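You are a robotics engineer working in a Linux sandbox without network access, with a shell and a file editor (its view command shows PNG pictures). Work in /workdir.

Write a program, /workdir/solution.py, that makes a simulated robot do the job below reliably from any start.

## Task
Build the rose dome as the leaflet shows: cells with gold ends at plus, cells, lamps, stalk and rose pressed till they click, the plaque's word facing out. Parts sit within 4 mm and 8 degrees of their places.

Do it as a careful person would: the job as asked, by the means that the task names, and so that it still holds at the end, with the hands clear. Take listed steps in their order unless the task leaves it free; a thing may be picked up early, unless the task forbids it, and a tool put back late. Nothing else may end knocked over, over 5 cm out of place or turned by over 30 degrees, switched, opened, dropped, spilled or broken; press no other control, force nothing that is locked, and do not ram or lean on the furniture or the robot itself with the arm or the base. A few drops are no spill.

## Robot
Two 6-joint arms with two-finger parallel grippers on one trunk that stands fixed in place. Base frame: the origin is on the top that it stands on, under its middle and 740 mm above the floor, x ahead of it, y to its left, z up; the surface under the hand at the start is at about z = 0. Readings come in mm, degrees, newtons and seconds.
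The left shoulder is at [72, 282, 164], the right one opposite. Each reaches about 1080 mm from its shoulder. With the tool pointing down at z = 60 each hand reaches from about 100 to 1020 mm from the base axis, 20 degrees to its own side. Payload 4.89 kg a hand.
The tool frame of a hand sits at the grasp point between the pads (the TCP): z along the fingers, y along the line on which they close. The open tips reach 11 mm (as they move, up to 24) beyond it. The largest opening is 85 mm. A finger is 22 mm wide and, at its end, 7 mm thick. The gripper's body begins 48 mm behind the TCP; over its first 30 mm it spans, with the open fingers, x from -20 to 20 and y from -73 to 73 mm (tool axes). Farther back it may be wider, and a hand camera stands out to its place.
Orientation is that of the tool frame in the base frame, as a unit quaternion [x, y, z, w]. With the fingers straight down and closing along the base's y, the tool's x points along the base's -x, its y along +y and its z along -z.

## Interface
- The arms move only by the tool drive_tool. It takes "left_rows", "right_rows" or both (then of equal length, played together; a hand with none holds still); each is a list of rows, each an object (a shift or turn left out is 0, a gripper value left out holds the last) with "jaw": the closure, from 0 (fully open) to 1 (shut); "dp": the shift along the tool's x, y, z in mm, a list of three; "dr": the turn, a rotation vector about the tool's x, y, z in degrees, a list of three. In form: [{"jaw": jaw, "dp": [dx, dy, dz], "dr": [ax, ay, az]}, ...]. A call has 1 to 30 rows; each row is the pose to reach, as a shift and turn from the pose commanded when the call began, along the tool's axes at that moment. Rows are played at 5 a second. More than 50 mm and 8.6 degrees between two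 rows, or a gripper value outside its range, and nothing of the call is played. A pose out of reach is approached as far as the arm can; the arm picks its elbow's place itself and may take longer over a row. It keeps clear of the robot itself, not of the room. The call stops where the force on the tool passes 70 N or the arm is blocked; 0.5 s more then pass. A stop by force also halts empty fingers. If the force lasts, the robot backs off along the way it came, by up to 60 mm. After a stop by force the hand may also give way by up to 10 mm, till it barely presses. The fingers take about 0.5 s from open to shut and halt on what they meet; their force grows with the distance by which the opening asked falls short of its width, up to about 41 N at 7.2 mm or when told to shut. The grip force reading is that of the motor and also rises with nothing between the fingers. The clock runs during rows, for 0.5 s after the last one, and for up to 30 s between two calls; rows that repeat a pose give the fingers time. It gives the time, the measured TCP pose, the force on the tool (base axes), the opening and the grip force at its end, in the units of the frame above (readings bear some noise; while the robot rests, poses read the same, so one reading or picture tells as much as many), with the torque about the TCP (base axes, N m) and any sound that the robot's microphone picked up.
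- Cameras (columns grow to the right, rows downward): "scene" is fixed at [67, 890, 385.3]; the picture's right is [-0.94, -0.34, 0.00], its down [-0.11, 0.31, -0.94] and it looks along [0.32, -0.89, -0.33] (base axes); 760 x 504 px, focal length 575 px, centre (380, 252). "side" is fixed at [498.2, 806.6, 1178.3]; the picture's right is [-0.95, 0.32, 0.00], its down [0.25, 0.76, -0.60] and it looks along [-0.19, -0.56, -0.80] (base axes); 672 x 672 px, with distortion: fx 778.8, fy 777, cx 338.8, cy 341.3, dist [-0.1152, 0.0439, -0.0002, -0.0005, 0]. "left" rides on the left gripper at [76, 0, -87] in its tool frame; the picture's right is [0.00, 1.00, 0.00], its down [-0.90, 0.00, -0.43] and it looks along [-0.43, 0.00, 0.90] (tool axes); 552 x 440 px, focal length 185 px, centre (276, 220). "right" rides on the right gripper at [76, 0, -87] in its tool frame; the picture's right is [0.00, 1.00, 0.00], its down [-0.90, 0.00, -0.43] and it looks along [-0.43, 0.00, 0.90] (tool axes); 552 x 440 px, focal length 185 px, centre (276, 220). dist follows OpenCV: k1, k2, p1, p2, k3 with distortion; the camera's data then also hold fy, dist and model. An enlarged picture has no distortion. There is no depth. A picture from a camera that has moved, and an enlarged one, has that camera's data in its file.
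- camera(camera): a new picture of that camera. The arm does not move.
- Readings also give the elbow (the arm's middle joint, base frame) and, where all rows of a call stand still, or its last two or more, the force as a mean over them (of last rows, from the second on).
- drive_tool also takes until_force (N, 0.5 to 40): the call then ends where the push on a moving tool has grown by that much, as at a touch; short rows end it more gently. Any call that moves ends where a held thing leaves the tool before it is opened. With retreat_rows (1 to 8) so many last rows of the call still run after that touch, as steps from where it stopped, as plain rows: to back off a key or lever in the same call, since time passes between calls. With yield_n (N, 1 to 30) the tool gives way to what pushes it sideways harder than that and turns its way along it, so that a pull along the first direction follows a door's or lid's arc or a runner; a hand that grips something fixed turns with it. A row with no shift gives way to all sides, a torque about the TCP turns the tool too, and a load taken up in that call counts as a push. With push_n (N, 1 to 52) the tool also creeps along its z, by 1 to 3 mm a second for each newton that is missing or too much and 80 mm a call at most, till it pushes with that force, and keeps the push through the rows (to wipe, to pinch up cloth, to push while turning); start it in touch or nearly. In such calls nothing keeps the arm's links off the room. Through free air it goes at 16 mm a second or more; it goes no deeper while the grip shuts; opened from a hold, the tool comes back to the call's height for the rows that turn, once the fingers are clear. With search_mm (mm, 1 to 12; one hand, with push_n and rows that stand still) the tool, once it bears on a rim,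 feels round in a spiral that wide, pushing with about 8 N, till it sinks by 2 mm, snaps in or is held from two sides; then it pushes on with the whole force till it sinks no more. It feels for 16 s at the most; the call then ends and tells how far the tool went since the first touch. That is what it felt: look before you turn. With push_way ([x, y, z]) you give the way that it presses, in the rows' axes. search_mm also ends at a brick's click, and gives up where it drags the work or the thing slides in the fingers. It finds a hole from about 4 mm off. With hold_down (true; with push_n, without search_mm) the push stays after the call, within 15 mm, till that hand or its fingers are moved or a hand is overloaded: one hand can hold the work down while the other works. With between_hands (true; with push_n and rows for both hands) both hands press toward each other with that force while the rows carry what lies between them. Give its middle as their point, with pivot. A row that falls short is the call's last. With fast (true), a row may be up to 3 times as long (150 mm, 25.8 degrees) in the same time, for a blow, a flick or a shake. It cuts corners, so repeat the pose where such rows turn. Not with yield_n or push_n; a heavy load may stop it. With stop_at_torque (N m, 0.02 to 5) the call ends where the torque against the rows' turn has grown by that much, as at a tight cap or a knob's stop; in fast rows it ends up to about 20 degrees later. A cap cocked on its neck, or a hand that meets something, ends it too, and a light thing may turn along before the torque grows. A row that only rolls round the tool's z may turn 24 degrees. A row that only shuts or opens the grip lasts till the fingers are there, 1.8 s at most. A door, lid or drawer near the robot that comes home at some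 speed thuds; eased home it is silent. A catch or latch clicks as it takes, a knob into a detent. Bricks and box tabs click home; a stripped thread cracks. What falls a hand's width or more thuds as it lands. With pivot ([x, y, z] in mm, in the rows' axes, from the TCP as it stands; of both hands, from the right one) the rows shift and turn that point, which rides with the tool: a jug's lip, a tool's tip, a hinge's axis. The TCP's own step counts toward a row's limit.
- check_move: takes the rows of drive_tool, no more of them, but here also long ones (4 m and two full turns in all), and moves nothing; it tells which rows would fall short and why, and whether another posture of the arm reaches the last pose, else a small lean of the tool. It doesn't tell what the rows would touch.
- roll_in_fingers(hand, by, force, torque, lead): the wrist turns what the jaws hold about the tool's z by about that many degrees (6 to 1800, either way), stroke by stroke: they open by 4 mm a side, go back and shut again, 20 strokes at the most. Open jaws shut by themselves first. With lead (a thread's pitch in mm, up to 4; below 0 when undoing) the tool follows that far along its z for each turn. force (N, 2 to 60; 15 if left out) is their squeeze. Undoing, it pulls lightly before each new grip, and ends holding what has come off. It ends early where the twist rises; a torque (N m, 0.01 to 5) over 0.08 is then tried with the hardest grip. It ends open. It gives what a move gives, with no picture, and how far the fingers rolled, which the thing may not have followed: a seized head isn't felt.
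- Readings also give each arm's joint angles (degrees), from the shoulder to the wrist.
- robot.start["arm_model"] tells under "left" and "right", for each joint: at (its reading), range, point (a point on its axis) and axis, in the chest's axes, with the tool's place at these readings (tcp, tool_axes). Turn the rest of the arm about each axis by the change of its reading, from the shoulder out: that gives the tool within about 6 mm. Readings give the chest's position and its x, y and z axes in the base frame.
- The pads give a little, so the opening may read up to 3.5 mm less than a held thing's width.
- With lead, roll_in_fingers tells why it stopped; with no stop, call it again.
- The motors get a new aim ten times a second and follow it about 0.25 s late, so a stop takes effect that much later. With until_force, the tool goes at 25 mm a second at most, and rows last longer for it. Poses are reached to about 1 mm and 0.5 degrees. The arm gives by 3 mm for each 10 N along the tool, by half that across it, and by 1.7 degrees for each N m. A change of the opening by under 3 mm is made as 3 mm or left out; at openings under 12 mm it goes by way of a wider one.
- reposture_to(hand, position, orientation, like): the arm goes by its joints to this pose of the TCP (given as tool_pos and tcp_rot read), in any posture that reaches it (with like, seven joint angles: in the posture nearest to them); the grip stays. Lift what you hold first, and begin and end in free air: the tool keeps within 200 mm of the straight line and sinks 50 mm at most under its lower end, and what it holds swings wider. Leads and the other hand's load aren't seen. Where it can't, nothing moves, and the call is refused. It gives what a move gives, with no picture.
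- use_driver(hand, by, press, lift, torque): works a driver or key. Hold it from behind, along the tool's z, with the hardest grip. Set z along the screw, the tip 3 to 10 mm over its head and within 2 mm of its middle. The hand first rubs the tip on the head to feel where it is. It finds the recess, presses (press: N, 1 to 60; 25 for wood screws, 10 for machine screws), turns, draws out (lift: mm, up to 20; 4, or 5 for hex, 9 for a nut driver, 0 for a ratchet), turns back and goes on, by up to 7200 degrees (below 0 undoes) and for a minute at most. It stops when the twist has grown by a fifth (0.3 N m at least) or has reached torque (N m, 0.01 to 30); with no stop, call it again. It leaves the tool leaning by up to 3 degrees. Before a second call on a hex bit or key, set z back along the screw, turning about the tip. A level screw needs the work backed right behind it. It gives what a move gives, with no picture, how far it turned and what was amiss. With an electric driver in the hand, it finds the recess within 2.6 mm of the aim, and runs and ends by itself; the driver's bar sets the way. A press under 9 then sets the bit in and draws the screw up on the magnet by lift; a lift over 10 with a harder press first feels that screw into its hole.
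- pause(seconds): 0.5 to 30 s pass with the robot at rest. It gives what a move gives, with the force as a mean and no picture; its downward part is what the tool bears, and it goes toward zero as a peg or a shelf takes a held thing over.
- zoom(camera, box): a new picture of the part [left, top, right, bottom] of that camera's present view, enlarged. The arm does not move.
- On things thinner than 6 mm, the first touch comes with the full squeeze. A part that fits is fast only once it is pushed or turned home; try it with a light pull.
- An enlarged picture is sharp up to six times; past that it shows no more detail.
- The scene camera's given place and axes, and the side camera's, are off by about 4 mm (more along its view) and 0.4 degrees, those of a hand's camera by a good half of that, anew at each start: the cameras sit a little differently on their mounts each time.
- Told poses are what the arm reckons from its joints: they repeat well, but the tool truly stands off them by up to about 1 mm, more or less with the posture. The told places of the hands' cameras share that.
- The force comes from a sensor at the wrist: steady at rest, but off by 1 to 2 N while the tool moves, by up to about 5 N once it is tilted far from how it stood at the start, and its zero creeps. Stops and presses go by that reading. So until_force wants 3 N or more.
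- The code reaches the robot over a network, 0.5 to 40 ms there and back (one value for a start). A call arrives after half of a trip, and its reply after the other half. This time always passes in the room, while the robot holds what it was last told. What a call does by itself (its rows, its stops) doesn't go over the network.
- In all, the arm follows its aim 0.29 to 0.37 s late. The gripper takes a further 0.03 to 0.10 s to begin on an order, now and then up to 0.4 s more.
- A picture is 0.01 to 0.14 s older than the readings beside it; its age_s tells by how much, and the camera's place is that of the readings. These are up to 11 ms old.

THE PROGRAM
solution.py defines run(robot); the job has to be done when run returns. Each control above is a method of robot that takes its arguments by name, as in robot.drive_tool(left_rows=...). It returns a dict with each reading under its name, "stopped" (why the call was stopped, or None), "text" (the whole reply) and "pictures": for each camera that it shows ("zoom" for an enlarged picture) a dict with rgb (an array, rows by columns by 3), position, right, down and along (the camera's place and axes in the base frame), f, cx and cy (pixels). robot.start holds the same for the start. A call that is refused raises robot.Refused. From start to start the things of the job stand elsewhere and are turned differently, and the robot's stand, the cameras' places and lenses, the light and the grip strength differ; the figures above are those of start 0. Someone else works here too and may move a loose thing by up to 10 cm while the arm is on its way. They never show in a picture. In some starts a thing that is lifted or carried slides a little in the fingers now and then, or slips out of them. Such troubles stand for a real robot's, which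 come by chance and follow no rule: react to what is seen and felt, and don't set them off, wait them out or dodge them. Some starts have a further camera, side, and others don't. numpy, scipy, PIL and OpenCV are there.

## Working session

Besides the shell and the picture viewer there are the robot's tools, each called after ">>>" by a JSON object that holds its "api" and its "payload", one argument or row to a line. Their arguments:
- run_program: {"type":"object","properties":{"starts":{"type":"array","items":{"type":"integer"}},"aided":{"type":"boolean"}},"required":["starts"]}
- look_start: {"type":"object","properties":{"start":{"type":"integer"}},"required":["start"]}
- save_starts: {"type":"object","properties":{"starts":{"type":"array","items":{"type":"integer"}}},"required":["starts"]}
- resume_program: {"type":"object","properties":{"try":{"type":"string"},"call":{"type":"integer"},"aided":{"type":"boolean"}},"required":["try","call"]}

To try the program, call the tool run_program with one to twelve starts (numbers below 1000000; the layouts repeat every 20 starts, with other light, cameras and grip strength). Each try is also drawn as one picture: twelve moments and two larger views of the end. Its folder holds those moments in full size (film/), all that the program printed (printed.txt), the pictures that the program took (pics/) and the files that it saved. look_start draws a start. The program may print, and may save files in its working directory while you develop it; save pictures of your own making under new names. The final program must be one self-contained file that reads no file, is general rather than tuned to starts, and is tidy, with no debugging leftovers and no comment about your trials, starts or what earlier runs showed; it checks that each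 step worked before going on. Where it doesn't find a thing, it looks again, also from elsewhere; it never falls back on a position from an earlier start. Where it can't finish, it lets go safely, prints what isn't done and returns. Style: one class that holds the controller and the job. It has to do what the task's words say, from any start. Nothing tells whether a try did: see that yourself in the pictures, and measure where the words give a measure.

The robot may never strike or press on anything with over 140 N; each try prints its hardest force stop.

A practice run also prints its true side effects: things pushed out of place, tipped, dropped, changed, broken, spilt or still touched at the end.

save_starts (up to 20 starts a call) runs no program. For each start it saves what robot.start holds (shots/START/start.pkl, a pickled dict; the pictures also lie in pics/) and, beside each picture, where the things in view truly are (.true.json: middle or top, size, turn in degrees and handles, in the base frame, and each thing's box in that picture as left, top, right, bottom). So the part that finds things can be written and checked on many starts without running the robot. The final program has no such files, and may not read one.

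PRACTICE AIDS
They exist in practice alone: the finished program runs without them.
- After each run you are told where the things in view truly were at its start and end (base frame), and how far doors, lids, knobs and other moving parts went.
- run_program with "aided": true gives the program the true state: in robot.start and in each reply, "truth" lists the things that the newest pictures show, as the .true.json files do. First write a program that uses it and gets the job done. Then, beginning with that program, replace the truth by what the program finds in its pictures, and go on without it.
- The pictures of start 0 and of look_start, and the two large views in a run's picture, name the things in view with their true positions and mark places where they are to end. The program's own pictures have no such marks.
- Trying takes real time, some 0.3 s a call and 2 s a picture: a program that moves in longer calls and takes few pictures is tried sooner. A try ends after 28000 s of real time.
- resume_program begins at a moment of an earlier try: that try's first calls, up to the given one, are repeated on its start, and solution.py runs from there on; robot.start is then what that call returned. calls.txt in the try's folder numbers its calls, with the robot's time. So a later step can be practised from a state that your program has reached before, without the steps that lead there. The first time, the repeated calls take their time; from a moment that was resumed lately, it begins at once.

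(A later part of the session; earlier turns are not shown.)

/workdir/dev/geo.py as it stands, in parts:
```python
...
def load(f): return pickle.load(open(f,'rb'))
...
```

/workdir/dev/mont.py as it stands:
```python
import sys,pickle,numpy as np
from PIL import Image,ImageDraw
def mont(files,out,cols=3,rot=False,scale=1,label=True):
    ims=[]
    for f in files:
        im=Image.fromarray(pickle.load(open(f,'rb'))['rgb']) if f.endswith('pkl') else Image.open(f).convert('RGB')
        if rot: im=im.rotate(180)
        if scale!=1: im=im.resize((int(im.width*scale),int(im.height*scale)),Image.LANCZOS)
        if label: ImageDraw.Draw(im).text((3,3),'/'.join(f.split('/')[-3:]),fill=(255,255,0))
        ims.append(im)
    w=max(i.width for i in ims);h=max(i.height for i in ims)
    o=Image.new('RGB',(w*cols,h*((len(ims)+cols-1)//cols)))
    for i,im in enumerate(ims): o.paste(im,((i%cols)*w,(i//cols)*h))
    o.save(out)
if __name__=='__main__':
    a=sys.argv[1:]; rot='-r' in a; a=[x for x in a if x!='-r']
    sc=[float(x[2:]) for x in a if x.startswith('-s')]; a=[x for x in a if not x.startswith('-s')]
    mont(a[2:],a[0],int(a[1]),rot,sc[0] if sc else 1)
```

```bash
cd /workdir; cat tools_dump.py; python3 tools_dump.py | head -80; cat solution.py | sed -n '1,400p' | tail -150
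```

```text
import json,glob,pickle
for s in range(20):
    th={}
    for f in sorted(glob.glob(f'shots/{s}/pics/*.true.json')):
        for t in json.load(open(f))['things']:
            th[(t['name'],tuple(t['centre']))]=t
    print('---',s)
    for k,t in sorted(th.items()):
        print('  ',t['name'],t['centre'],t['size'],t['yaw'],t['tilt'],t['foot_top_z'], [k for k in t if k not in ('name','centre','size','yaw','tilt','foot_top_z','box')])
--- 0
   battery cell [212.0, 399.0, 15.0] [50.0, 14.0, 14.0] -81.0 11 [7.0, 23.0] []
   battery cell [226.0, 310.0, 15.0] [50.0, 14.0, 14.0] -81.0 11 [7.0, 23.0] []
   brass plaque [255.0, -270.0, 22.0] [50.0, 2.0, 28.0] -90.0 0 [8.0, 36.0] []
   clear dome [494.0, -249.0, 88.0] [118.0, 118.0, 160.0] -31.0 0 [8.0, 168.0] []
   dome base [279.0, 19.0, 15.0] [140.0, 167.0, 30.0] -63.0 0 [0.0, 30.0] []
   lamp plug [342.0, 391.0, 15.0] [14.0, 14.0, 29.0] 46.0 90 [8.0, 22.0] []
   lamp plug [354.0, 335.0, 15.0] [14.0, 14.0, 29.0] 91.0 90 [8.0, 22.0] []
   moss deck [434.0, 261.0, 16.0] [104.0, 106.0, 18.0] -2.0 8 [-1.0, 34.0] []
   rose dome leaflet [629.0, 70.0, 133.0] [420.0, 193.0, 265.0] -90.0 0 [0.0, 265.0] []
   rose dome parts board [327.0, 371.0, 10.0] [240.0, 300.0, 20.0] -81.0 0 [0.0, 20.0] []
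   rose dome trimmings board [360.0, -230.0, 11.0] [240.0, 300.0, 21.0] -90.0 0 [0.0, 21.0] []
   rose leaf collar [355.0, -336.0, 17.0] [96.0, 26.0, 17.0] -135.0 0 [8.0, 25.0] []
   rose stalk [335.0, -155.0, 48.0] [13.0, 13.0, 76.0] -90.0 0 [10.0, 86.0] []
   velvet rose head [224.0, -167.0, 35.0] [50.0, 49.0, 53.0] 142.0 0 [8.0, 61.0] []
--- 1
   battery cell [246.0, 320.0, 15.0] [50.0, 14.0, 14.0] -96.0 11 [7.0, 23.0] []
   battery cell [256.0, 410.0, 15.0] [50.0, 14.0, 14.0] -96.0 11 [7.0, 23.0] []
   clear dome [471.0, -268.0, 88.0] [118.0, 118.0, 160.0] -132.0 0 [8.0, 168.0] []
   dome base [354.0, 51.0, 15.0] [140.0, 167.0, 30.0] 114.0 0 [0.0, 30.0] []
   lamp plug [337.0, 262.0, 15.0] [14.0, 14.0, 29.0] 119.0 90 [8.0, 22.0] []
   lamp plug [356.0, 414.0, 15.0] [14.0, 14.0, 29.0] -137.0 90 [8.0, 22.0] []
   moss deck [514.0, 370.0, 17.0] [104.0, 106.0, 18.0] -87.0 9 [-1.0, 35.0] []
   rose dome leaflet [640.0, 66.0, 133.0] [420.0, 193.0, 265.0] -89.0 0 [0.0, 265.0] []
   rose dome parts board [359.0, 353.0, 10.0] [240.0, 300.0, 20.0] -96.0 0 [0.0, 20.0] []
   rose dome trimmings board [369.0, -228.0, 11.0] [240.0, 300.0, 21.0] -92.0 0 [0.0, 21.0] []
   rose leaf collar [343.0, -262.0, 17.0] [96.0, 26.0, 17.0] -92.0 0 [8.0, 25.0] []
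   rose stalk [346.0, -152.0, 48.0] [13.0, 13.0, 76.0] -92.0 0 [10.0, 86.0] []
   velvet rose head [126.0, -207.0, 27.0] [50.0, 49.0, 53.0] -137.0 0 [0.0, 53.0] []
--- 2
   battery cell [263.0, 338.0, 15.0] [50.0, 14.0, 14.0] -90.0 11 [7.0, 23.0] []
   battery cell [263.0, 428.0, 15.0] [50.0, 14.0, 14.0] -90.0 11 [7.0, 23.0] []
   brass plaque [255.0, -220.0, 22.0] [50.0, 2.0, 28.0] -90.0 0 [8.0, 36.0] []
   clear dome [432.0, -133.0, 88.0] [118.0, 118.0, 160.0] 170.0 0 [8.0, 168.0] []
   dome base [279.0, 108.0, 15.0] [140.0, 167.0, 30.0] -100.0 0 [0.0, 30.0] []
   lamp plug [402.0, 527.0, 7.0] [14.0, 14.0, 29.0] 110.0 90 [-2.0, 16.0] []
   lamp plug [455.0, 241.0, 7.0] [14.0, 14.0, 29.0] -178.0 90 [0.0, 14.0] []
   moss deck [503.0, 457.0, 17.0] [104.0, 106.0, 18.0] 136.0 0 [8.0, 26.0] []
   rose dome leaflet [636.0, 57.0, 133.0] [420.0, 193.0, 265.0] -90.0 0 [0.0, 265.0] []
   rose dome parts board [372.0, 383.0, 10.0] [240.0, 300.0, 20.0] -90.0 0 [0.0, 20.0] []
   rose dome trimmings board [360.0, -180.0, 11.0] [240.0, 300.0, 21.0] -90.0 0 [0.0, 21.0] []
   rose leaf collar [317.0, -308.0, 9.0] [96.0, 26.0, 17.0] -179.0 9 [-3.0, 22.0] []
   rose stalk [335.0, -105.0, 48.0] [13.0, 13.0, 76.0] -90.0 0 [10.0, 86.0] []
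   velvet rose head [118.0, -61.0, 27.0] [50.0, 49.0, 53.0] 104.0 0 [0.0, 53.0] []
--- 3
   battery cell [231.0, 354.0, 15.0] [50.0, 14.0, 14.0] -100.0 11 [7.0, 23.0] []
   battery cell [246.0, 443.0, 15.0] [50.0, 14.0, 14.0] -100.0 11 [7.0, 23.0] []
   brass plaque [255.0, -270.0, 22.0] [50.0, 2.0, 28.0] -90.0 0 [8.0, 36.0] []
   clear dome [434.0, -309.0, 88.0] [118.0, 118.0, 160.0] 9.0 0 [8.0, 168.0] []
   dome base [265.0, 89.0, 15.0] [140.0, 167.0, 30.0] 36.0 0 [0.0, 30.0] []
   lamp plug [294.0, 465.0, 15.0] [14.0, 14.0, 29.0] 38.0 90 [8.0, 22.0] []
   lamp plug [359.0, 393.0, 15.0] [14.0, 14.0, 29.0] 66.0 90 [8.0, 22.0] []
   moss deck [431.0, 309.0, 17.0] [104.0, 106.0, 18.0] -177.0 0 [8.0, 26.0] []
   rose dome leaflet [632.0, -10.0, 133.0] [420.0, 193.0, 265.0] -88.0 0 [0.0, 265.0] []
   rose dome parts board [346.0, 380.0, 10.0] [240.0, 300.0, 20.0] -100.0 0 [0.0, 20.0] []
   rose dome trimmings board [360.0, -230.0, 11.0] [240.0, 300.0, 21.0] -90.0 0 [0.0, 21.0] []
   rose leaf collar [291.0, -288.0, 17.0] [96.0, 26.0, 17.0] -99.0 0 [8.0, 25.0] []
   rose stalk [335.0, -155.0, 48.0] [13.0, 13.0, 76.0] -90.0 0 [10.0, 86.0] []
   velvet rose head [182.0, -210.0, 27.0] [50.0, 49.0, 53.0] -63.0 0 [0.0, 53.0] []
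--- 4
   battery cell [251.0, 295.0, 15.0] [50.0, 14.0, 14.0] -90.0 11 [7.0, 23.0] []
   battery cell [251.0, 385.0, 15.0] [50.0, 14.0, 14.0] -90.0 11 [7.0, 23.0] []
   brass plaque [221.0, -262.0, 22.0] [50.0, 2.0, 28.0] -92.0 0 [8.0, 36.0] []
   clear dome [423.0, -248.0, 88.0] [118.0, 118.0, 160.0] 176.0 0 [8.0, 168.0] []
   dome base [255.0, 84.0, 15.0] [140.0, 167.0, 30.0] -84.0 0 [0.0, 30.0] []
   lamp plug [282.0, 400.0, 15.0] [14.0, 14.0, 29.0] -117.0 90 [8.0, 22.0] []
   lamp plug [512.0, 279.0, 15.0] [14.0, 14.0, 29.0] -121.0 90 [8.0, 22.0] []
   moss deck [401.0, 447.0, 17.0] [104.0, 106.0, 18.0] 27.0 0 [8.0, 26.0] []
   rose dome leaflet [630.0, 33.0, 133.0] [420.0, 193.0, 265.0] -90.0 0 [0.0, 265.0] []
   rose dome parts board [360.0, 340.0, 10.0] [240.0, 300.0, 20.0] -90.0 0 [0.0, 20.0] []
   rose dome trimmings board [327.0, -225.0, 11.0] [240.0, 300.0, 21.0] -92.0 0 [0.0, 21.0] []
   rose leaf collar [291.0, -349.0, 15.0] [96.0, 26.0, 17.0] 113.0 20 [-10.0, 40.0] []
   rose stalk [305.0, -149.0, 48.0] [13.0, 13.0, 76.0] -92.0 0 [10.0, 86.0] []
   velvet rose head [221.0, -182.0, 35.0] [50.0, 49.0, 53.0] -40.0 0 [8.0, 61.0] []
--- 5
   battery cell [204.0, 191.0, 15.0] [50.0, 14.0, 14.0] -92.0 11 [7.0, 23.0] []
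   battery cell [208.0, 281.0, 15.0] [50.0, 14.0, 14.0] -92.0 11 [7.0, 23.0] []
   brass plaque [205.0, -370.0, 22.0] [50.0, 2.0, 28.0] -90.0 0 [8.0, 36.0] []
   clear dome [450.0, -379.0, 88.0] [118.0, 118.0, 160.0] 6.0 0 [8.0, 168.0] []
   dome base [326.0, -58.0, 15.0] [140.0, 167.0, 30.0] 113.0 0 [0.0, 30.0] []
import numpy as np, cv2, pickle, time
from scipy.spatial.transform import Rotation as Rot
CAM_P=np.array([76.,0,-87]); CAM_R=np.array([[0,1,0],[-0.9026,0,-0.4305],[-0.4305,0,0.9026]]).T
Z=np.array([0,0,1.])
def down(yaw=0,pitch=0):
    return (Rot.from_euler('z',yaw,degrees=True)*Rot.from_euler('y',-pitch,degrees=True)*Rot.from_quat([0,1,0,0])).as_matrix()
def rz(a): return Rot.from_euler('z',a,degrees=True).as_matrix()
def reach(w): return np.interp(w,[0,9,17,25,34.4,51,68.5,85],[23.8,24.2,24.1,23.8,23,20.7,16.9,10.8])
def wrap(a,m=360): return (a+m/2)%m-m/2
class B:
    def __init__(s,robot):
        s.r=robot; s.verbose=False; s.last=robot.start; s.cmd={h:s.pose(h) for h in ('left','right')}; s.T={}; s.note(robot.start)
    def note(s,rep):
        names={}
        for t in rep.get('truth',[]): names.setdefault(t['name'],[]).append(t)
        s.T.update(names)
    def truth(s,*names):
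        for c in ('left','right','side','scene'):
            try: rep=s.r.camera(camera=c)
            except Exception: continue
            s.note(rep)
            if all(any(n in t['name'] for t in rep['truth']) for n in names): break
        for n in names:
            for k,v in s.T.items():
                if n in k: print('  TRUTH',k,[(t['centre'],t['yaw'],t['tilt'],t['foot_top_z']) for t in v])
    def pose(s,h):
        return np.array(s.last[h+'_tool_pos']),Rot.from_quat(s.last[h+'_tcp_rot']).as_matrix()
    def show(s,t,h):
        L=s.last; q,Q=s.pose(h); p,R=s.cmd[h]
        extra={k:v for k,v in L.items() if not k.startswith(('left_','right_','chest','left j','right j','stop')) and k not in('text','pictures','time','truth','stopped')}
        if not s.verbose and not extra and not L['stopped']: return
        print(t,h[0],'t%.0f'%L['time'],q,'err',np.round(q-p,1),'%.1f'%np.degrees(Rot.from_matrix(Q.T@R).magnitude()),'F',L[h+'_contact_force'],'w',L[h+'_width'],L[h+'_finger_force'],(L['stopped'] or '').replace('the force on the tool changed by as much as was asked; the commanded pose now lies on the row\'s line, as far along as the tool got','TOUCH')[:150],extra or '')
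    def move(s,h,p,R=None,jaw=None,step=40,rest=1,**kw):
        p0,R0=s.cmd[h]
        if R is None: R=R0
        p=np.array(p,float)
        dp=R0.T@(p-p0); dr=Rot.from_matrix(R0.T@R).as_rotvec(degrees=True)
        n=int(max(1,np.ceil(np.linalg.norm(dp)/step),np.ceil(np.linalg.norm(dr)/8)))
        if n+rest>30:
            s.move(h,(p0+p)/2,R0@Rot.from_rotvec(dr/2,degrees=True).as_matrix(),jaw,step,0,**kw)
            if s.last['stopped']: return s.last
            return s.move(h,p,R,jaw,step,rest,**kw)
        rows=[dict(dp=list(dp*(i+1)/n),dr=list(dr*(i+1)/n)) for i in range(n)]
        rows+=[dict(rows[-1]) for _ in range(rest)]
        if jaw is not None:
            for r in rows: r['jaw']=float(jaw)
        s.last=s.r.drive_tool(**{h+'_rows':rows},**kw)
        s.cmd[h]=(p,R)
        if s.last['stopped'] or 'push_n' in kw or 'out of reach' in s.last['text']:
            q,Q=s.pose(h)
            if 'lies on the row' in (s.last['stopped'] or ''):
                d=p-p0; t=(q-p0)@d/(d@d); s.cmd[h]=(p0+t*d,R0@Rot.from_rotvec(dr*t,degrees=True).as_matrix())
            else: s.cmd[h]=(q,Q)
        s.show('move',h)
        return s.last
    def by(s,h,d,**kw): return s.move(h,s.cmd[h][0]+np.array(d,float),**kw)
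    def jaw(s,h,w):
        s.last=s.r.drive_tool(**{h+'_rows':[dict(jaw=float(np.clip(1-w/85,0,1)))]*3}); s.show('jaw %s'%w,h)
    def pause(s,h,t=.5):
        s.last=s.r.pause(seconds=t); s.show('pause',h)
    def campose(s,h,c,R):
        return s.move(h,np.array(c)-R@CAM_P,R)
    def save(s,name,pic):
        pickle.dump(pic,open(f'{name}.pkl','wb'))
    def zoomat(s,h,P,size,name):
        p,R=s.pose(h); d=(R@CAM_R).T@(np.array(P)-p-R@CAM_P)
        u=276+185*d[0]/d[2]; v=220+185*d[1]/d[2]; w=185*size/d[2]/2
        rep=s.r.zoom(camera=h,box=[int(max(0,u-w)),int(max(0,v-w*.8)),int(min(552,u+w)),int(min(440,v+w*.8))]); s.note(rep)
        s.save(name,rep['pictures']['zoom'])
    def own(s,h,name,size=70,z=25):
        p,R=s.pose(h); s.zoomat(h,p+R[:,2]*z,size,name)
    def look(b,h,P,dist,elev,az):
        R=down(az,64.5-elev); b.campose(h,np.array(P)-R@CAM_R[:,2]*dist,R)
    def base(s):
        t=s.T['dome base'][0]; R=rz(t['yaw']); return np.array(t['centre'])*[1,1,0]+R@[0,13.5,0],R,t['yaw']
    def check(s,h,poses):
        p0,R0=s.cmd[h]
        rows=[dict(dp=list(R0.T@(np.array(p)-p0)),dr=list(Rot.from_matrix(R0.T@R).as_rotvec(degrees=True))) for p,R in poses]
        return s.r.check_move(**{h+'_rows':rows})['text']
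    def press(s,h,fmax=30,d=2,n=12):
        for k in range(n):
            s.by(h,[0,0,-d],step=1)
            if 'heard' in s.last or s.last[h+'_contact_force'][2]>fmax: break
def run(robot):
    b=B(robot); h='right'
    b.truth('base'); o,RB,yb=b.base(); o=np.array([293.5,9.6,0])
    def pick(P,tipz,yaw,w,name,size,grip=0):
        b.verbose=False
        b.move(h,[P[0],P[1],200],down(yaw),jaw=1-w/85); b.move(h,[P[0],P[1],tipz+reach(w-10)],step=20); b.verbose=True; b.jaw(h,grip); b.verbose=False
        b.by(h,[0,0,30],step=10); b.move(h,[P[0],P[1],200]); b.own(h,name,size)
    pick([329,-195],35,0,30,'a_stalk',90)
    b.move(h,o+[0,0,200]); b.move(h,o+[0,0,24+25+30+5],rest=3); b.own(h,'b_stalk_above',90); b.verbose=True
    b.move(h,o+[0,0,60],step=1,until_force=4); b.truth('stalk'); b.press(h,30,2,10); b.by(h,[0,0,3]); b.jaw(h,30); b.verbose=False; b.move(h,o+[0,0,200]); b.truth('stalk','base')
    pick([310,-313],13,-112,30,'c_collar',120)
    b.move(h,o+[0,0,200],down(yb-180)); b.move(h,o+[0,0,24+5+96+3],rest=3); b.own(h,'d_collar_above',120); b.verbose=True
    b.move(h,o+[0,0,70],step=3,until_force=4); b.truth('collar'); b.press(h,8,2,10); b.jaw(h,30); b.verbose=False; b.move(h,o+[0,0,200]); b.truth('collar','base'); b.own(h,'e_collar_on',120,110)
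    b.move(h,[217,-189,200],down(0),jaw=.1); b.move(h,[217,-189,35+21],step=20); b.verbose=True
    for w in (54,50,47,44):
        b.jaw(h,w)
        if b.last['right_finger_force']>8: break
    b.verbose=False; b.move(h,[217,-189,200]); b.own(h,'f_rose',90); b.truth('rose h')
    b.move(h,o+[0,0,200]); b.move(h,o+[0,0,21+27+96+5],rest=3); b.own(h,'g_rose_above',110,40); b.verbose=True
    b.move(h,o+[0,0,110],step=1.5,until_force=4); b.truth('rose h'); b.press(h,30,2,14); b.by(h,[0,0,3]); b.jaw(h,70); b.verbose=False; b.move(h,o+[0,0,220]); b.truth('rose h','base'); b.own(h,'h_rose_on',120,100)
    pick([249,-309],24,90,20,'i_plaque',80)
    S=o+RB@[0,-86,0]
    b.move(h,S+[0,0,200],down(yb)); b.move(h,S+[0,0,24+16+18+5],rest=3); b.own(h,'j_plaque_above',100,35); b.verbose=True
    b.move(h,S+[0,0,35],step=1,until_force=4); b.truth('plaque'); b.press(h,10,2,6); b.jaw(h,8); b.verbose=False; b.by(h,[0,0,40]); b.own(h,'k_plaque_in',100,55); b.move(h,S+[0,0,200]); b.truth('plaque','base')
    b.move(h,[380,-100,280],down(0),jaw=.5); b.move(h,[440,-249,280]); b.move(h,[440,-249,200+24]); b.own(h,'l_knob',90,60); b.move(h,[440,-249,150+23.5],step=10); b.verbose=True; b.jaw(h,0); b.by(h,[0,0,150]); b.pause(h); b.truth('clear'); b.own(h,'m_dome',250,100); b.verbose=False
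    b.move(h,o+[0,0,323]); b.move(h,o+[0,0,205],step=15); b.own(h,'n_dome_above',200,150); b.verbose=True; b.move(h,o+[0,0,170],step=2,until_force=4); b.jaw(h,45); b.by(h,[0,0,80]); b.truth('clear','base'); b.own(h,'o_dome_on',220,150)Traceback (most recent call last):
  File "/workdir/tools_dump.py", line 9, in <module>
    print('  ',t['name'],t['centre'],t['size'],t['yaw'],t['tilt'],t['foot_top_z'], [k for k in t if k not in ('name','centre','size','yaw','tilt','foot_top_z','box')])
    ~~~~~^^^^^^^^^^^^^^^^^^^^^^^^^^^^^^^^^^^^^^^^^^^^^^^^^^^^^^^^^^^^^^^^^^^^^^^^^^^^^^^^^^^^^^^^^^^^^^^^^^^^^^^^^^^^^^^^^^^^^^^^^^^^^^^^^^^^^^^^^^^^^^^^^^^^^^^^^^^^^^
BrokenPipeError: [Errno 32] Broken pipe
```

```bash
cd /workdir; python3 - <<'E'
import json,glob
for s in range(20):
    th={}
    for f in sorted(glob.glob(f'shots/{s}/pics/*.true.json')):
        for t in json.load(open(f))['things']:
            th[(t['name'],tuple(t['centre']))]=t
    out=[]
    for k,t in sorted(th.items()):
        n=t['name'].split()[-1] if 'board' not in t['name'] else t['name'].split()[-2][:4]
        out.append('%s(%d,%d,%d|%d%s)'%(n,*t['centre'],t['yaw'],'/t%d'%t['tilt'] if t['tilt'] not in (0,11,90) else ''))
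    print(s,' '.join(out))
E
ls shots/*/pics | grep -c side.png; python3 -c "
import pickle
d=pickle.load(open('shots/0/start.pkl','rb'))
print(d.keys()); print(d['arm_model']); print(d['text'][:1500])"
```

```text
0 cell(212,399,15|-81) cell(226,310,15|-81) plaque(255,-270,22|-90) dome(494,-249,88|-31) base(279,19,15|-63) plug(342,391,15|46) plug(354,335,15|91) deck(434,261,16|-2/t8) leaflet(629,70,133|-90) part(327,371,10|-81) trim(360,-230,11|-90) collar(355,-336,17|-135) stalk(335,-155,48|-90) head(224,-167,35|142)
1 cell(246,320,15|-96) cell(256,410,15|-96) dome(471,-268,88|-132) base(354,51,15|114) plug(337,262,15|119) plug(356,414,15|-137) deck(514,370,17|-87/t9) leaflet(640,66,133|-89) part(359,353,10|-96) trim(369,-228,11|-92) collar(343,-262,17|-92) stalk(346,-152,48|-92) head(126,-207,27|-137)
2 cell(263,338,15|-90) cell(263,428,15|-90) plaque(255,-220,22|-90) dome(432,-133,88|170) base(279,108,15|-100) plug(402,527,7|110) plug(455,241,7|-178) deck(503,457,17|136) leaflet(636,57,133|-90) part(372,383,10|-90) trim(360,-180,11|-90) collar(317,-308,9|-179/t9) stalk(335,-105,48|-90) head(118,-61,27|104)
3 cell(231,354,15|-100) cell(246,443,15|-100) plaque(255,-270,22|-90) dome(434,-309,88|9) base(265,89,15|36) plug(294,465,15|38) plug(359,393,15|66) deck(431,309,17|-177) leaflet(632,-10,133|-88) part(346,380,10|-100) trim(360,-230,11|-90) collar(291,-288,17|-99) stalk(335,-155,48|-90) head(182,-210,27|-63)
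4 cell(251,295,15|-90) cell(251,385,15|-90) plaque(221,-262,22|-92) dome(423,-248,88|176) base(255,84,15|-84) plug(282,400,15|-117) plug(512,279,15|-121) deck(401,447,17|27) leaflet(630,33,133|-90) part(360,340,10|-90) trim(327,-225,11|-92) collar(291,-349,15|113/t20) stalk(305,-149,48|-92) head(221,-182,35|-40)
5 cell(204,191,15|-92) cell(208,281,15|-92) plaque(205,-370,22|-90) dome(450,-379,88|6) base(326,-58,15|113) plug(245,333,15|66) plug(398,151,15|-47) deck(414,320,17|-6) leaflet(585,-45,133|-90) part(314,232,10|-92) trim(310,-330,11|-90) collar(285,-365,17|-90) stalk(285,-255,48|-90) head(103,-229,27|83)
6 cell(205,206,15|-93) cell(210,296,15|-93) plaque(214,-368,22|-91) dome(446,-374,88|159) base(290,-11,15|8) plug(267,144,15|51) plug(287,344,15|102) deck(395,337,17|-108) leaflet(591,-42,133|-89) trim(319,-330,11|-91) collar(258,-466,10|164/t57) stalk(296,-255,48|-91) head(134,-238,27|-105)
7 cell(251,245,15|-90) cell(251,335,15|-90) plaque(249,-309,22|-90) dome(440,-249,88|-109) base(306,0,15|58) plug(312,202,15|-164) plug(512,214,15|-105) deck(489,360,17|158) leaflet(635,5,133|-90) part(360,290,10|-90) trim(354,-270,11|-90) collar(310,-313,17|-112) stalk(329,-195,48|-90) head(217,-189,35|111)
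8 cell(239,321,15|-98) cell(252,410,15|-98) plaque(250,-288,22|-84) dome(427,-187,88|79) base(371,34,15|-151) plug(324,196,7|-170) plug(341,254,15|84) deck(400,458,17|-98) leaflet(635,55,133|-90) part(353,350,10|-98) trim(350,-237,11|-84) collar(285,-358,17|36) stalk(318,-165,48|-84) head(201,-204,35|-177)
9 cell(212,407,15|-81) cell(226,318,15|-81) plaque(259,-220,22|-90) dome(477,-195,88|-12) base(321,94,15|178) plug(352,266,15|48) plug(483,338,15|163) deck(365,374,17|-173) leaflet(635,105,133|-90) part(327,379,10|-81) trim(364,-180,11|-90) collar(437,-81,17|-17) stalk(339,-105,48|-90) head(95,-63,27|130)
10 cell(209,250,15|-91) cell(211,339,15|-91) plaque(230,-305,22|-102) dome(429,-292,88|5) base(267,10,15|-80) plug(329,248,15|-71) plug(392,257,15|72) deck(388,341,17|-166) leaflet(630,34,133|-89) part(319,293,10|-91) trim(341,-287,11|-102) collar(285,-397,17|-177) stalk(332,-209,48|-102) head(122,-194,27|147)
11 cell(246,403,15|-89) cell(247,313,15|-89) plaque(232,-282,22|-86) dome(415,-173,88|150) base(402,34,15|92) plug(343,473,15|34) plug(491,411,15|24) deck(438,277,17|120) leaflet(628,47,133|-91) part(355,360,10|-89) trim(335,-235,11|-86) collar(329,-366,10|136/t16) stalk(305,-162,48|-86) head(199,-188,35|138)
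12 cell(204,313,15|-83) cell(215,224,15|-83) plaque(252,-332,22|-80) dome(433,-228,88|-4) base(303,7,15|72) plug(381,209,15|36) plug(422,160,7|102) deck(382,360,17|80) leaflet(636,-11,133|-91) part(318,281,10|-83) trim(348,-275,11|-80) collar(324,-388,17|56) stalk(311,-205,48|-80) head(237,-196,35|-74)
13 cell(251,245,15|-90) cell(251,335,15|-90) plaque(262,-316,22|-91) dome(443,-356,88|178) base(280,36,15|119) plug(282,282,15|-167) plug(427,202,15|110) deck(456,380,17|68) leaflet(635,3,133|-91) part(360,290,10|-90) trim(367,-277,11|-91) collar(326,-395,17|127) stalk(343,-201,48|-91) head(162,-191,27|-141)
14 cell(203,277,15|-92) cell(205,367,15|-92) plaque(182,-312,22|-94) dome(430,-374,86|75/t6) base(334,-33,15|-170) plug(235,207,15|4) plug(242,387,15|134) deck(462,362,17|53) leaflet(591,8,133|-90) part(313,319,10|-92) trim(290,-279,11|-94) collar(388,-238,17|-16) stalk(270,-203,48|-94) head(188,-154,35|142)
15 cell(217,374,15|-86) cell(223,285,15|-86) plaque(255,-270,22|-90) dome(477,-237,88|171) base(385,44,15|-24) plug(356,207,8|-5/t98) plug(443,256,15|98) deck(489,357,16|83/t7) leaflet(635,55,133|-90) part(329,337,10|-86) trim(360,-230,11|-90) collar(330,-286,17|19) stalk(335,-155,48|-90) head(230,-206,35|95)
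16 cell(253,189,15|-91) cell(255,279,15|-91) plaque(255,-379,22|-91) dome(441,-378,88|164) base(390,-59,15|71) plug(296,334,15|-8) plug(329,320,15|81) deck(446,266,17|-154) leaflet(636,-72,133|-90) part(363,232,10|-91) trim(361,-341,11|-91) collar(439,-235,17|-145) stalk(337,-266,48|-91) head(248,-237,35|-26)
17 cell(237,323,15|-97) cell(248,412,15|-97) plaque(255,-270,22|-90) dome(457,-247,88|85) base(320,58,15|37) plug(281,405,15|-129) plug(390,361,15|-122) deck(388,254,17|95) leaflet(637,19,133|-90) part(350,354,10|-97) trim(360,-230,11|-90) collar(317,-357,15|105/t18) stalk(335,-155,48|-90) head(166,-188,27|20)
18 cell(210,297,15|-109) cell(239,382,15|-109) plaque(244,-273,22|-88) dome(425,-186,88|164) base(324,11,15|-98) plug(336,401,15|22) plug(409,399,15|32) deck(334,218,17|23) leaflet(639,35,133|-90) part(328,305,10|-109) trim(348,-229,11|-88) collar(321,-344,17|30) stalk(320,-155,48|-88) head(175,-179,27|42)
19 cell(187,299,15|-87) cell(192,209,15|-87) plaque(210,-366,22|-88) dome(399,-400,88|-88) base(208,3,15|-126) plug(235,250,15|-12) plug(353,178,15|-40) deck(413,333,17|92) leaflet(585,-45,133|-90) part(298,260,10|-87) collar(270,-340,17|63) stalk(285,-247,48|-88) head(176,-221,35|67)
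20
dict_keys(['stopped', 'text', 'time', 'left_tool_pos', 'left_tcp_rot', 'left_contact_force', 'left_ft_torque', 'left_width', 'left_finger_force', 'left_joint angles', 'left_elbow', 'right_tool_pos', 'right_tcp_rot', 'right_contact_force', 'right_ft_torque', 'right_width', 'right_finger_force', 'right_joint angles', 'right_elbow', 'chest position', 'chest axes', 'pictures', 'arm_model'])
{'left': {'at': [-4.84, 14.6, 0.0, 82.68, 97.26, 89.99, -4.87], 'range': [[-170.0, 170.0], [-95.0, 112.0], [0.0, 0.0], [2.0, 164.0], [-66.0, 273.0], [-170.0, 170.0], [-175.0, 175.0]], 'point': [[60.0, 420.0, 0.0], [71.7, 282.5, 0.0], [71.7, 282.5, 0.0], [167.4, 422.1, 411.3], [554.8, 454.9, 361.6], [565.5, 328.4, 361.6], [665.1, 336.8, 261.5]], 'axis': [[0.0, 0.0, -1.0], [-0.0844, 0.9964, 0.0], [0.0, 0.0, 0.0], [-0.0844, 0.9964, 0.0], [0.0844, -0.9964, 0.0], [0.9964, 0.0844, -0.0005], [0.0005, 0.0001, 1.0]], 'slides': [False, False, False, False, False, False, False], 'tcp': [665.1, 336.8, 119.5], 'tool_axes': [[-1.0, 0.0004, 0.0005], [0.0004, 1.0, -0.0001], [-0.0005, -0.0001, -1.0]]}, 'right': {'at': [6.23, -3.17, 0.0, 99.79, 96.65, 90.02, 6.2], 'range': [[-170.0, 170.0], [-95.0, 112.0], [0.0, 0.0], [2.0, 164.0], [-66.0, 273.0], [-170.0, 170.0], [-175.0, 175.0]], 'point': [[60.0, -420.0, 0.0], [45.0, -282.8, 0.0], [45.0, -282.8, 0.0], [35.9, -415.6, 424.4], [423.0, -373.4, 379.2], [409.2, -247.1, 379.2], [508.7, -236.3, 279.2]], 'axis': [[0.0, 0.0, 1.0], [-0.1085, 0.9941, 0.0], [0.0, 0.0, 0.0], [-0.1085, 0.9941, 0.0], [0.1085, -0.9941, 0.0], [-0.9941, -0.1085, -0.0005], [0.0005, -0.0003, -1.0]], 'slides': [False, False, False, False, False, False, False], 'tcp': [508.7, -236.3, 137.2], 'tool_axes': [[-1.0, -0.0005, -0.0005], [-0.0005, 1.0, -0.0003], [0.0005, -0.0003, -1.0]]}}
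time: 0.0
left_tool_pos: [665.2, 336.6, 283.5]
left_tcp_rot: [0.0, 1.0, 0.0, 0.0]
left_contact_force: [0.0, 0.0, 0.0]
left_ft_torque: [0.0, 0.0, 0.0]
left_width: 85.1
left_finger_force: 0.1
left_joint angles: [-4.8, 14.6, 0.0, 82.7, 97.3, 90.0, -4.9]
left_elbow: [167.0, 421.9, 575.1]
right_tool_pos: [508.9, -236.3, 301.0]
right_tcp_rot: [0.0, 1.0, 0.0, 0.0]
right_contact_force: [0.0, 0.0, 0.0]
right_ft_torque: [0.0, 0.0, 0.0]
right_width: 85.1
right_finger_force: 0.0
right_joint angles: [6.2, -3.2, 0.0, 99.8, 96.6, 90.0, 6.2]
right_elbow: [35.9, -416.1, 588.0]
chest position: [-0.1, -0.1, 164.0]
chest axes: [[1.0, 0.0, 0.0], [0.0, 1.0, 0.0], [0.0, 0.0, 1.0]]
```

View /workdir/start0/pics/000_side.png

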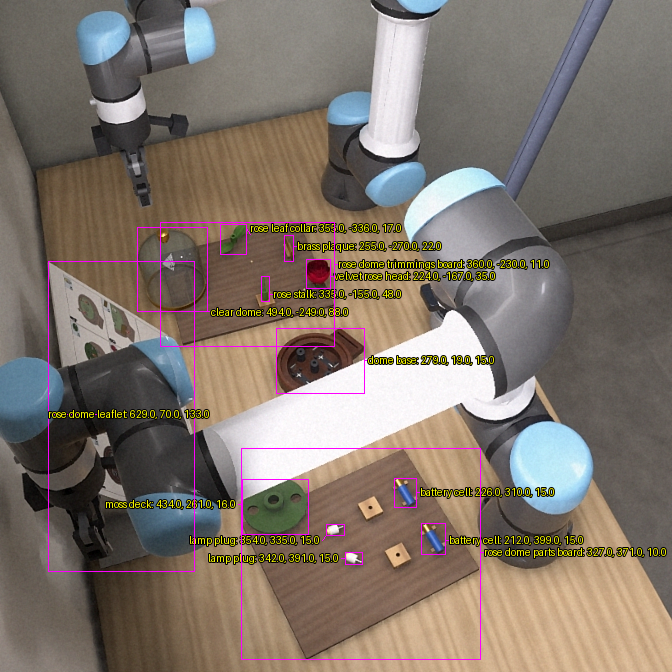

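View /workdir/start0/pics/000_scene.png

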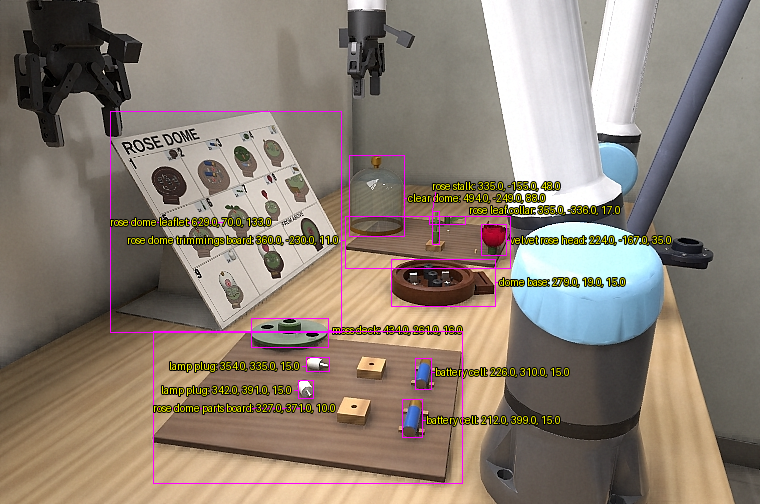

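```bash
cd /workdir; ls runs/003_start0/*.pkl runs/012_start7/*.pkl runs/011_start7/*.pkl runs/010_start7/*.pkl runs/009_start7/*.pkl| xargs -n1 basename | tr '\n' ' '; python3 dev/mont.py /tmp/m.png 3 $(ls runs/003_start0/base_*.pkl | head -6)
```

```text
base_o1.pkl base_o1b.pkl base_o2.pkl base_o2b.pkl base_top.pkl base_top2.pkl board_top.pkl cell_o.pkl cell_top.pkl deck_o.pkl deck_top.pkl dome_o.pkl dome_top.pkl lamp_o.pkl lamp_top.pkl leaf_o.pkl leaf_top.pkl plaque_o.pkl plaque_o2.pkl plaque_o3.pkl plaque_top.pkl rose_o.pkl rose_top.pkl stalk_o.pkl stalk_top.pkl c0_above.pkl c0_end.pkl c0_held.pkl c0_rel.pkl c0_touch.pkl c0_touch_r.pkl c1_above.pkl c1_end.pkl c1_held.pkl c1_rel.pkl c1_touch.pkl c1_touch_r.pkl a_deck_held.pkl b_deck_above.pkl c_deck_placed.pkl d0_0lamp_pre.pkl d0_1lamp_held.pkl d0_2lamp_above.pkl d0_3lamp_above_r.pkl d0_4lamp_in_r.pkl d0_0lamp_grip.pkl d0_1lamp_held.pkl d0_2lamp_above.pkl d0_3lamp_above_r.pkl d0_4lamp_in_r.pkl d0_5lamp_in_r.pkl a_stalk.pkl b_stalk_above.pkl c_collar.pkl d_collar_above.pkl e_collar_on.pkl f_rose.pkl g_rose_above.pkl h_rose_on.pkl i_plaque.pkl j_plaque_above.pkl k_plaque_in.pkl l_knob.pkl m_dome.pkl n_dome_above.pkl o_dome_on.pkl 
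```

View /tmp/m.png

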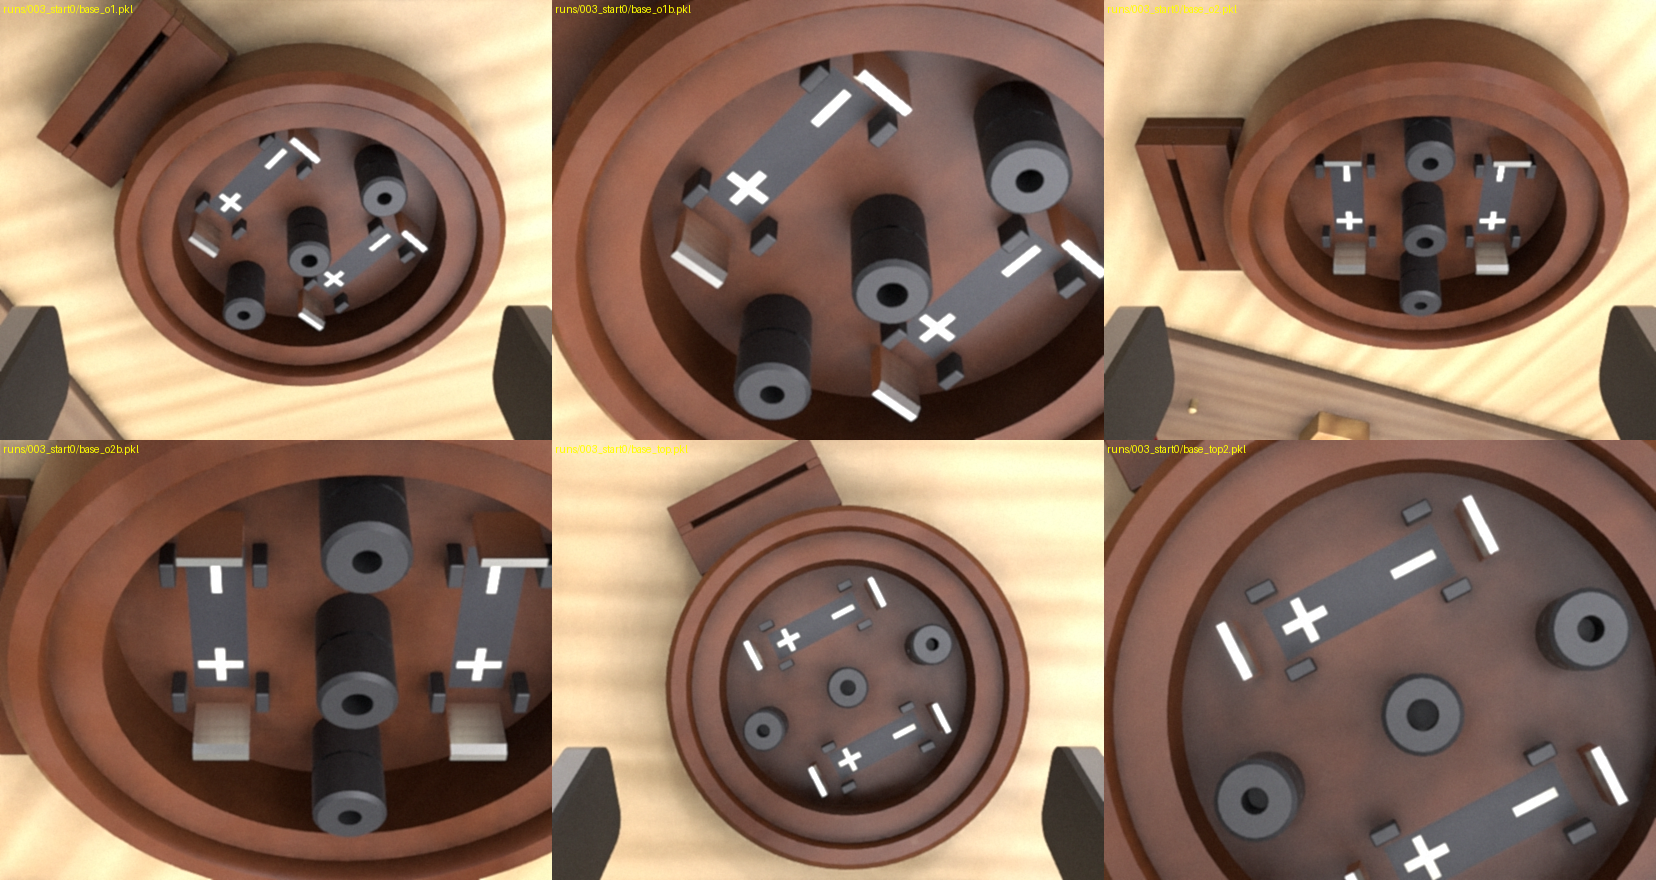

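```bash
cd /workdir/runs/003_start0; python3 ../../dev/mont.py /tmp/m.png 4 -s0.75 cell_top.pkl cell_o.pkl lamp_top.pkl lamp_o.pkl deck_top.pkl leaf_top.pkl leaf_o.pkl stalk_o.pkl rose_top.pkl rose_o.pkl plaque_top.pkl plaque_o.pkl dome_top.pkl dome_o.pkl board_top.pkl deck_o.pkl; cd ..; python3 ../dev/mont.py /tmp/m2.png 4 -s0.75 009_start7/c0_above.pkl 009_start7/c0_end.pkl 011_start7/d0_0lamp_grip.pkl 011_start7/d0_2lamp_above.pkl 010_start7/b_deck_above.pkl 012_start7/{a_stalk,b_stalk_above,c_collar,d_collar_above,e_collar_on,f_rose,g_rose_above,h_rose_on,m_dome,n_dome_above,o_dome_on}.pkl
```

```text
(no output)
```

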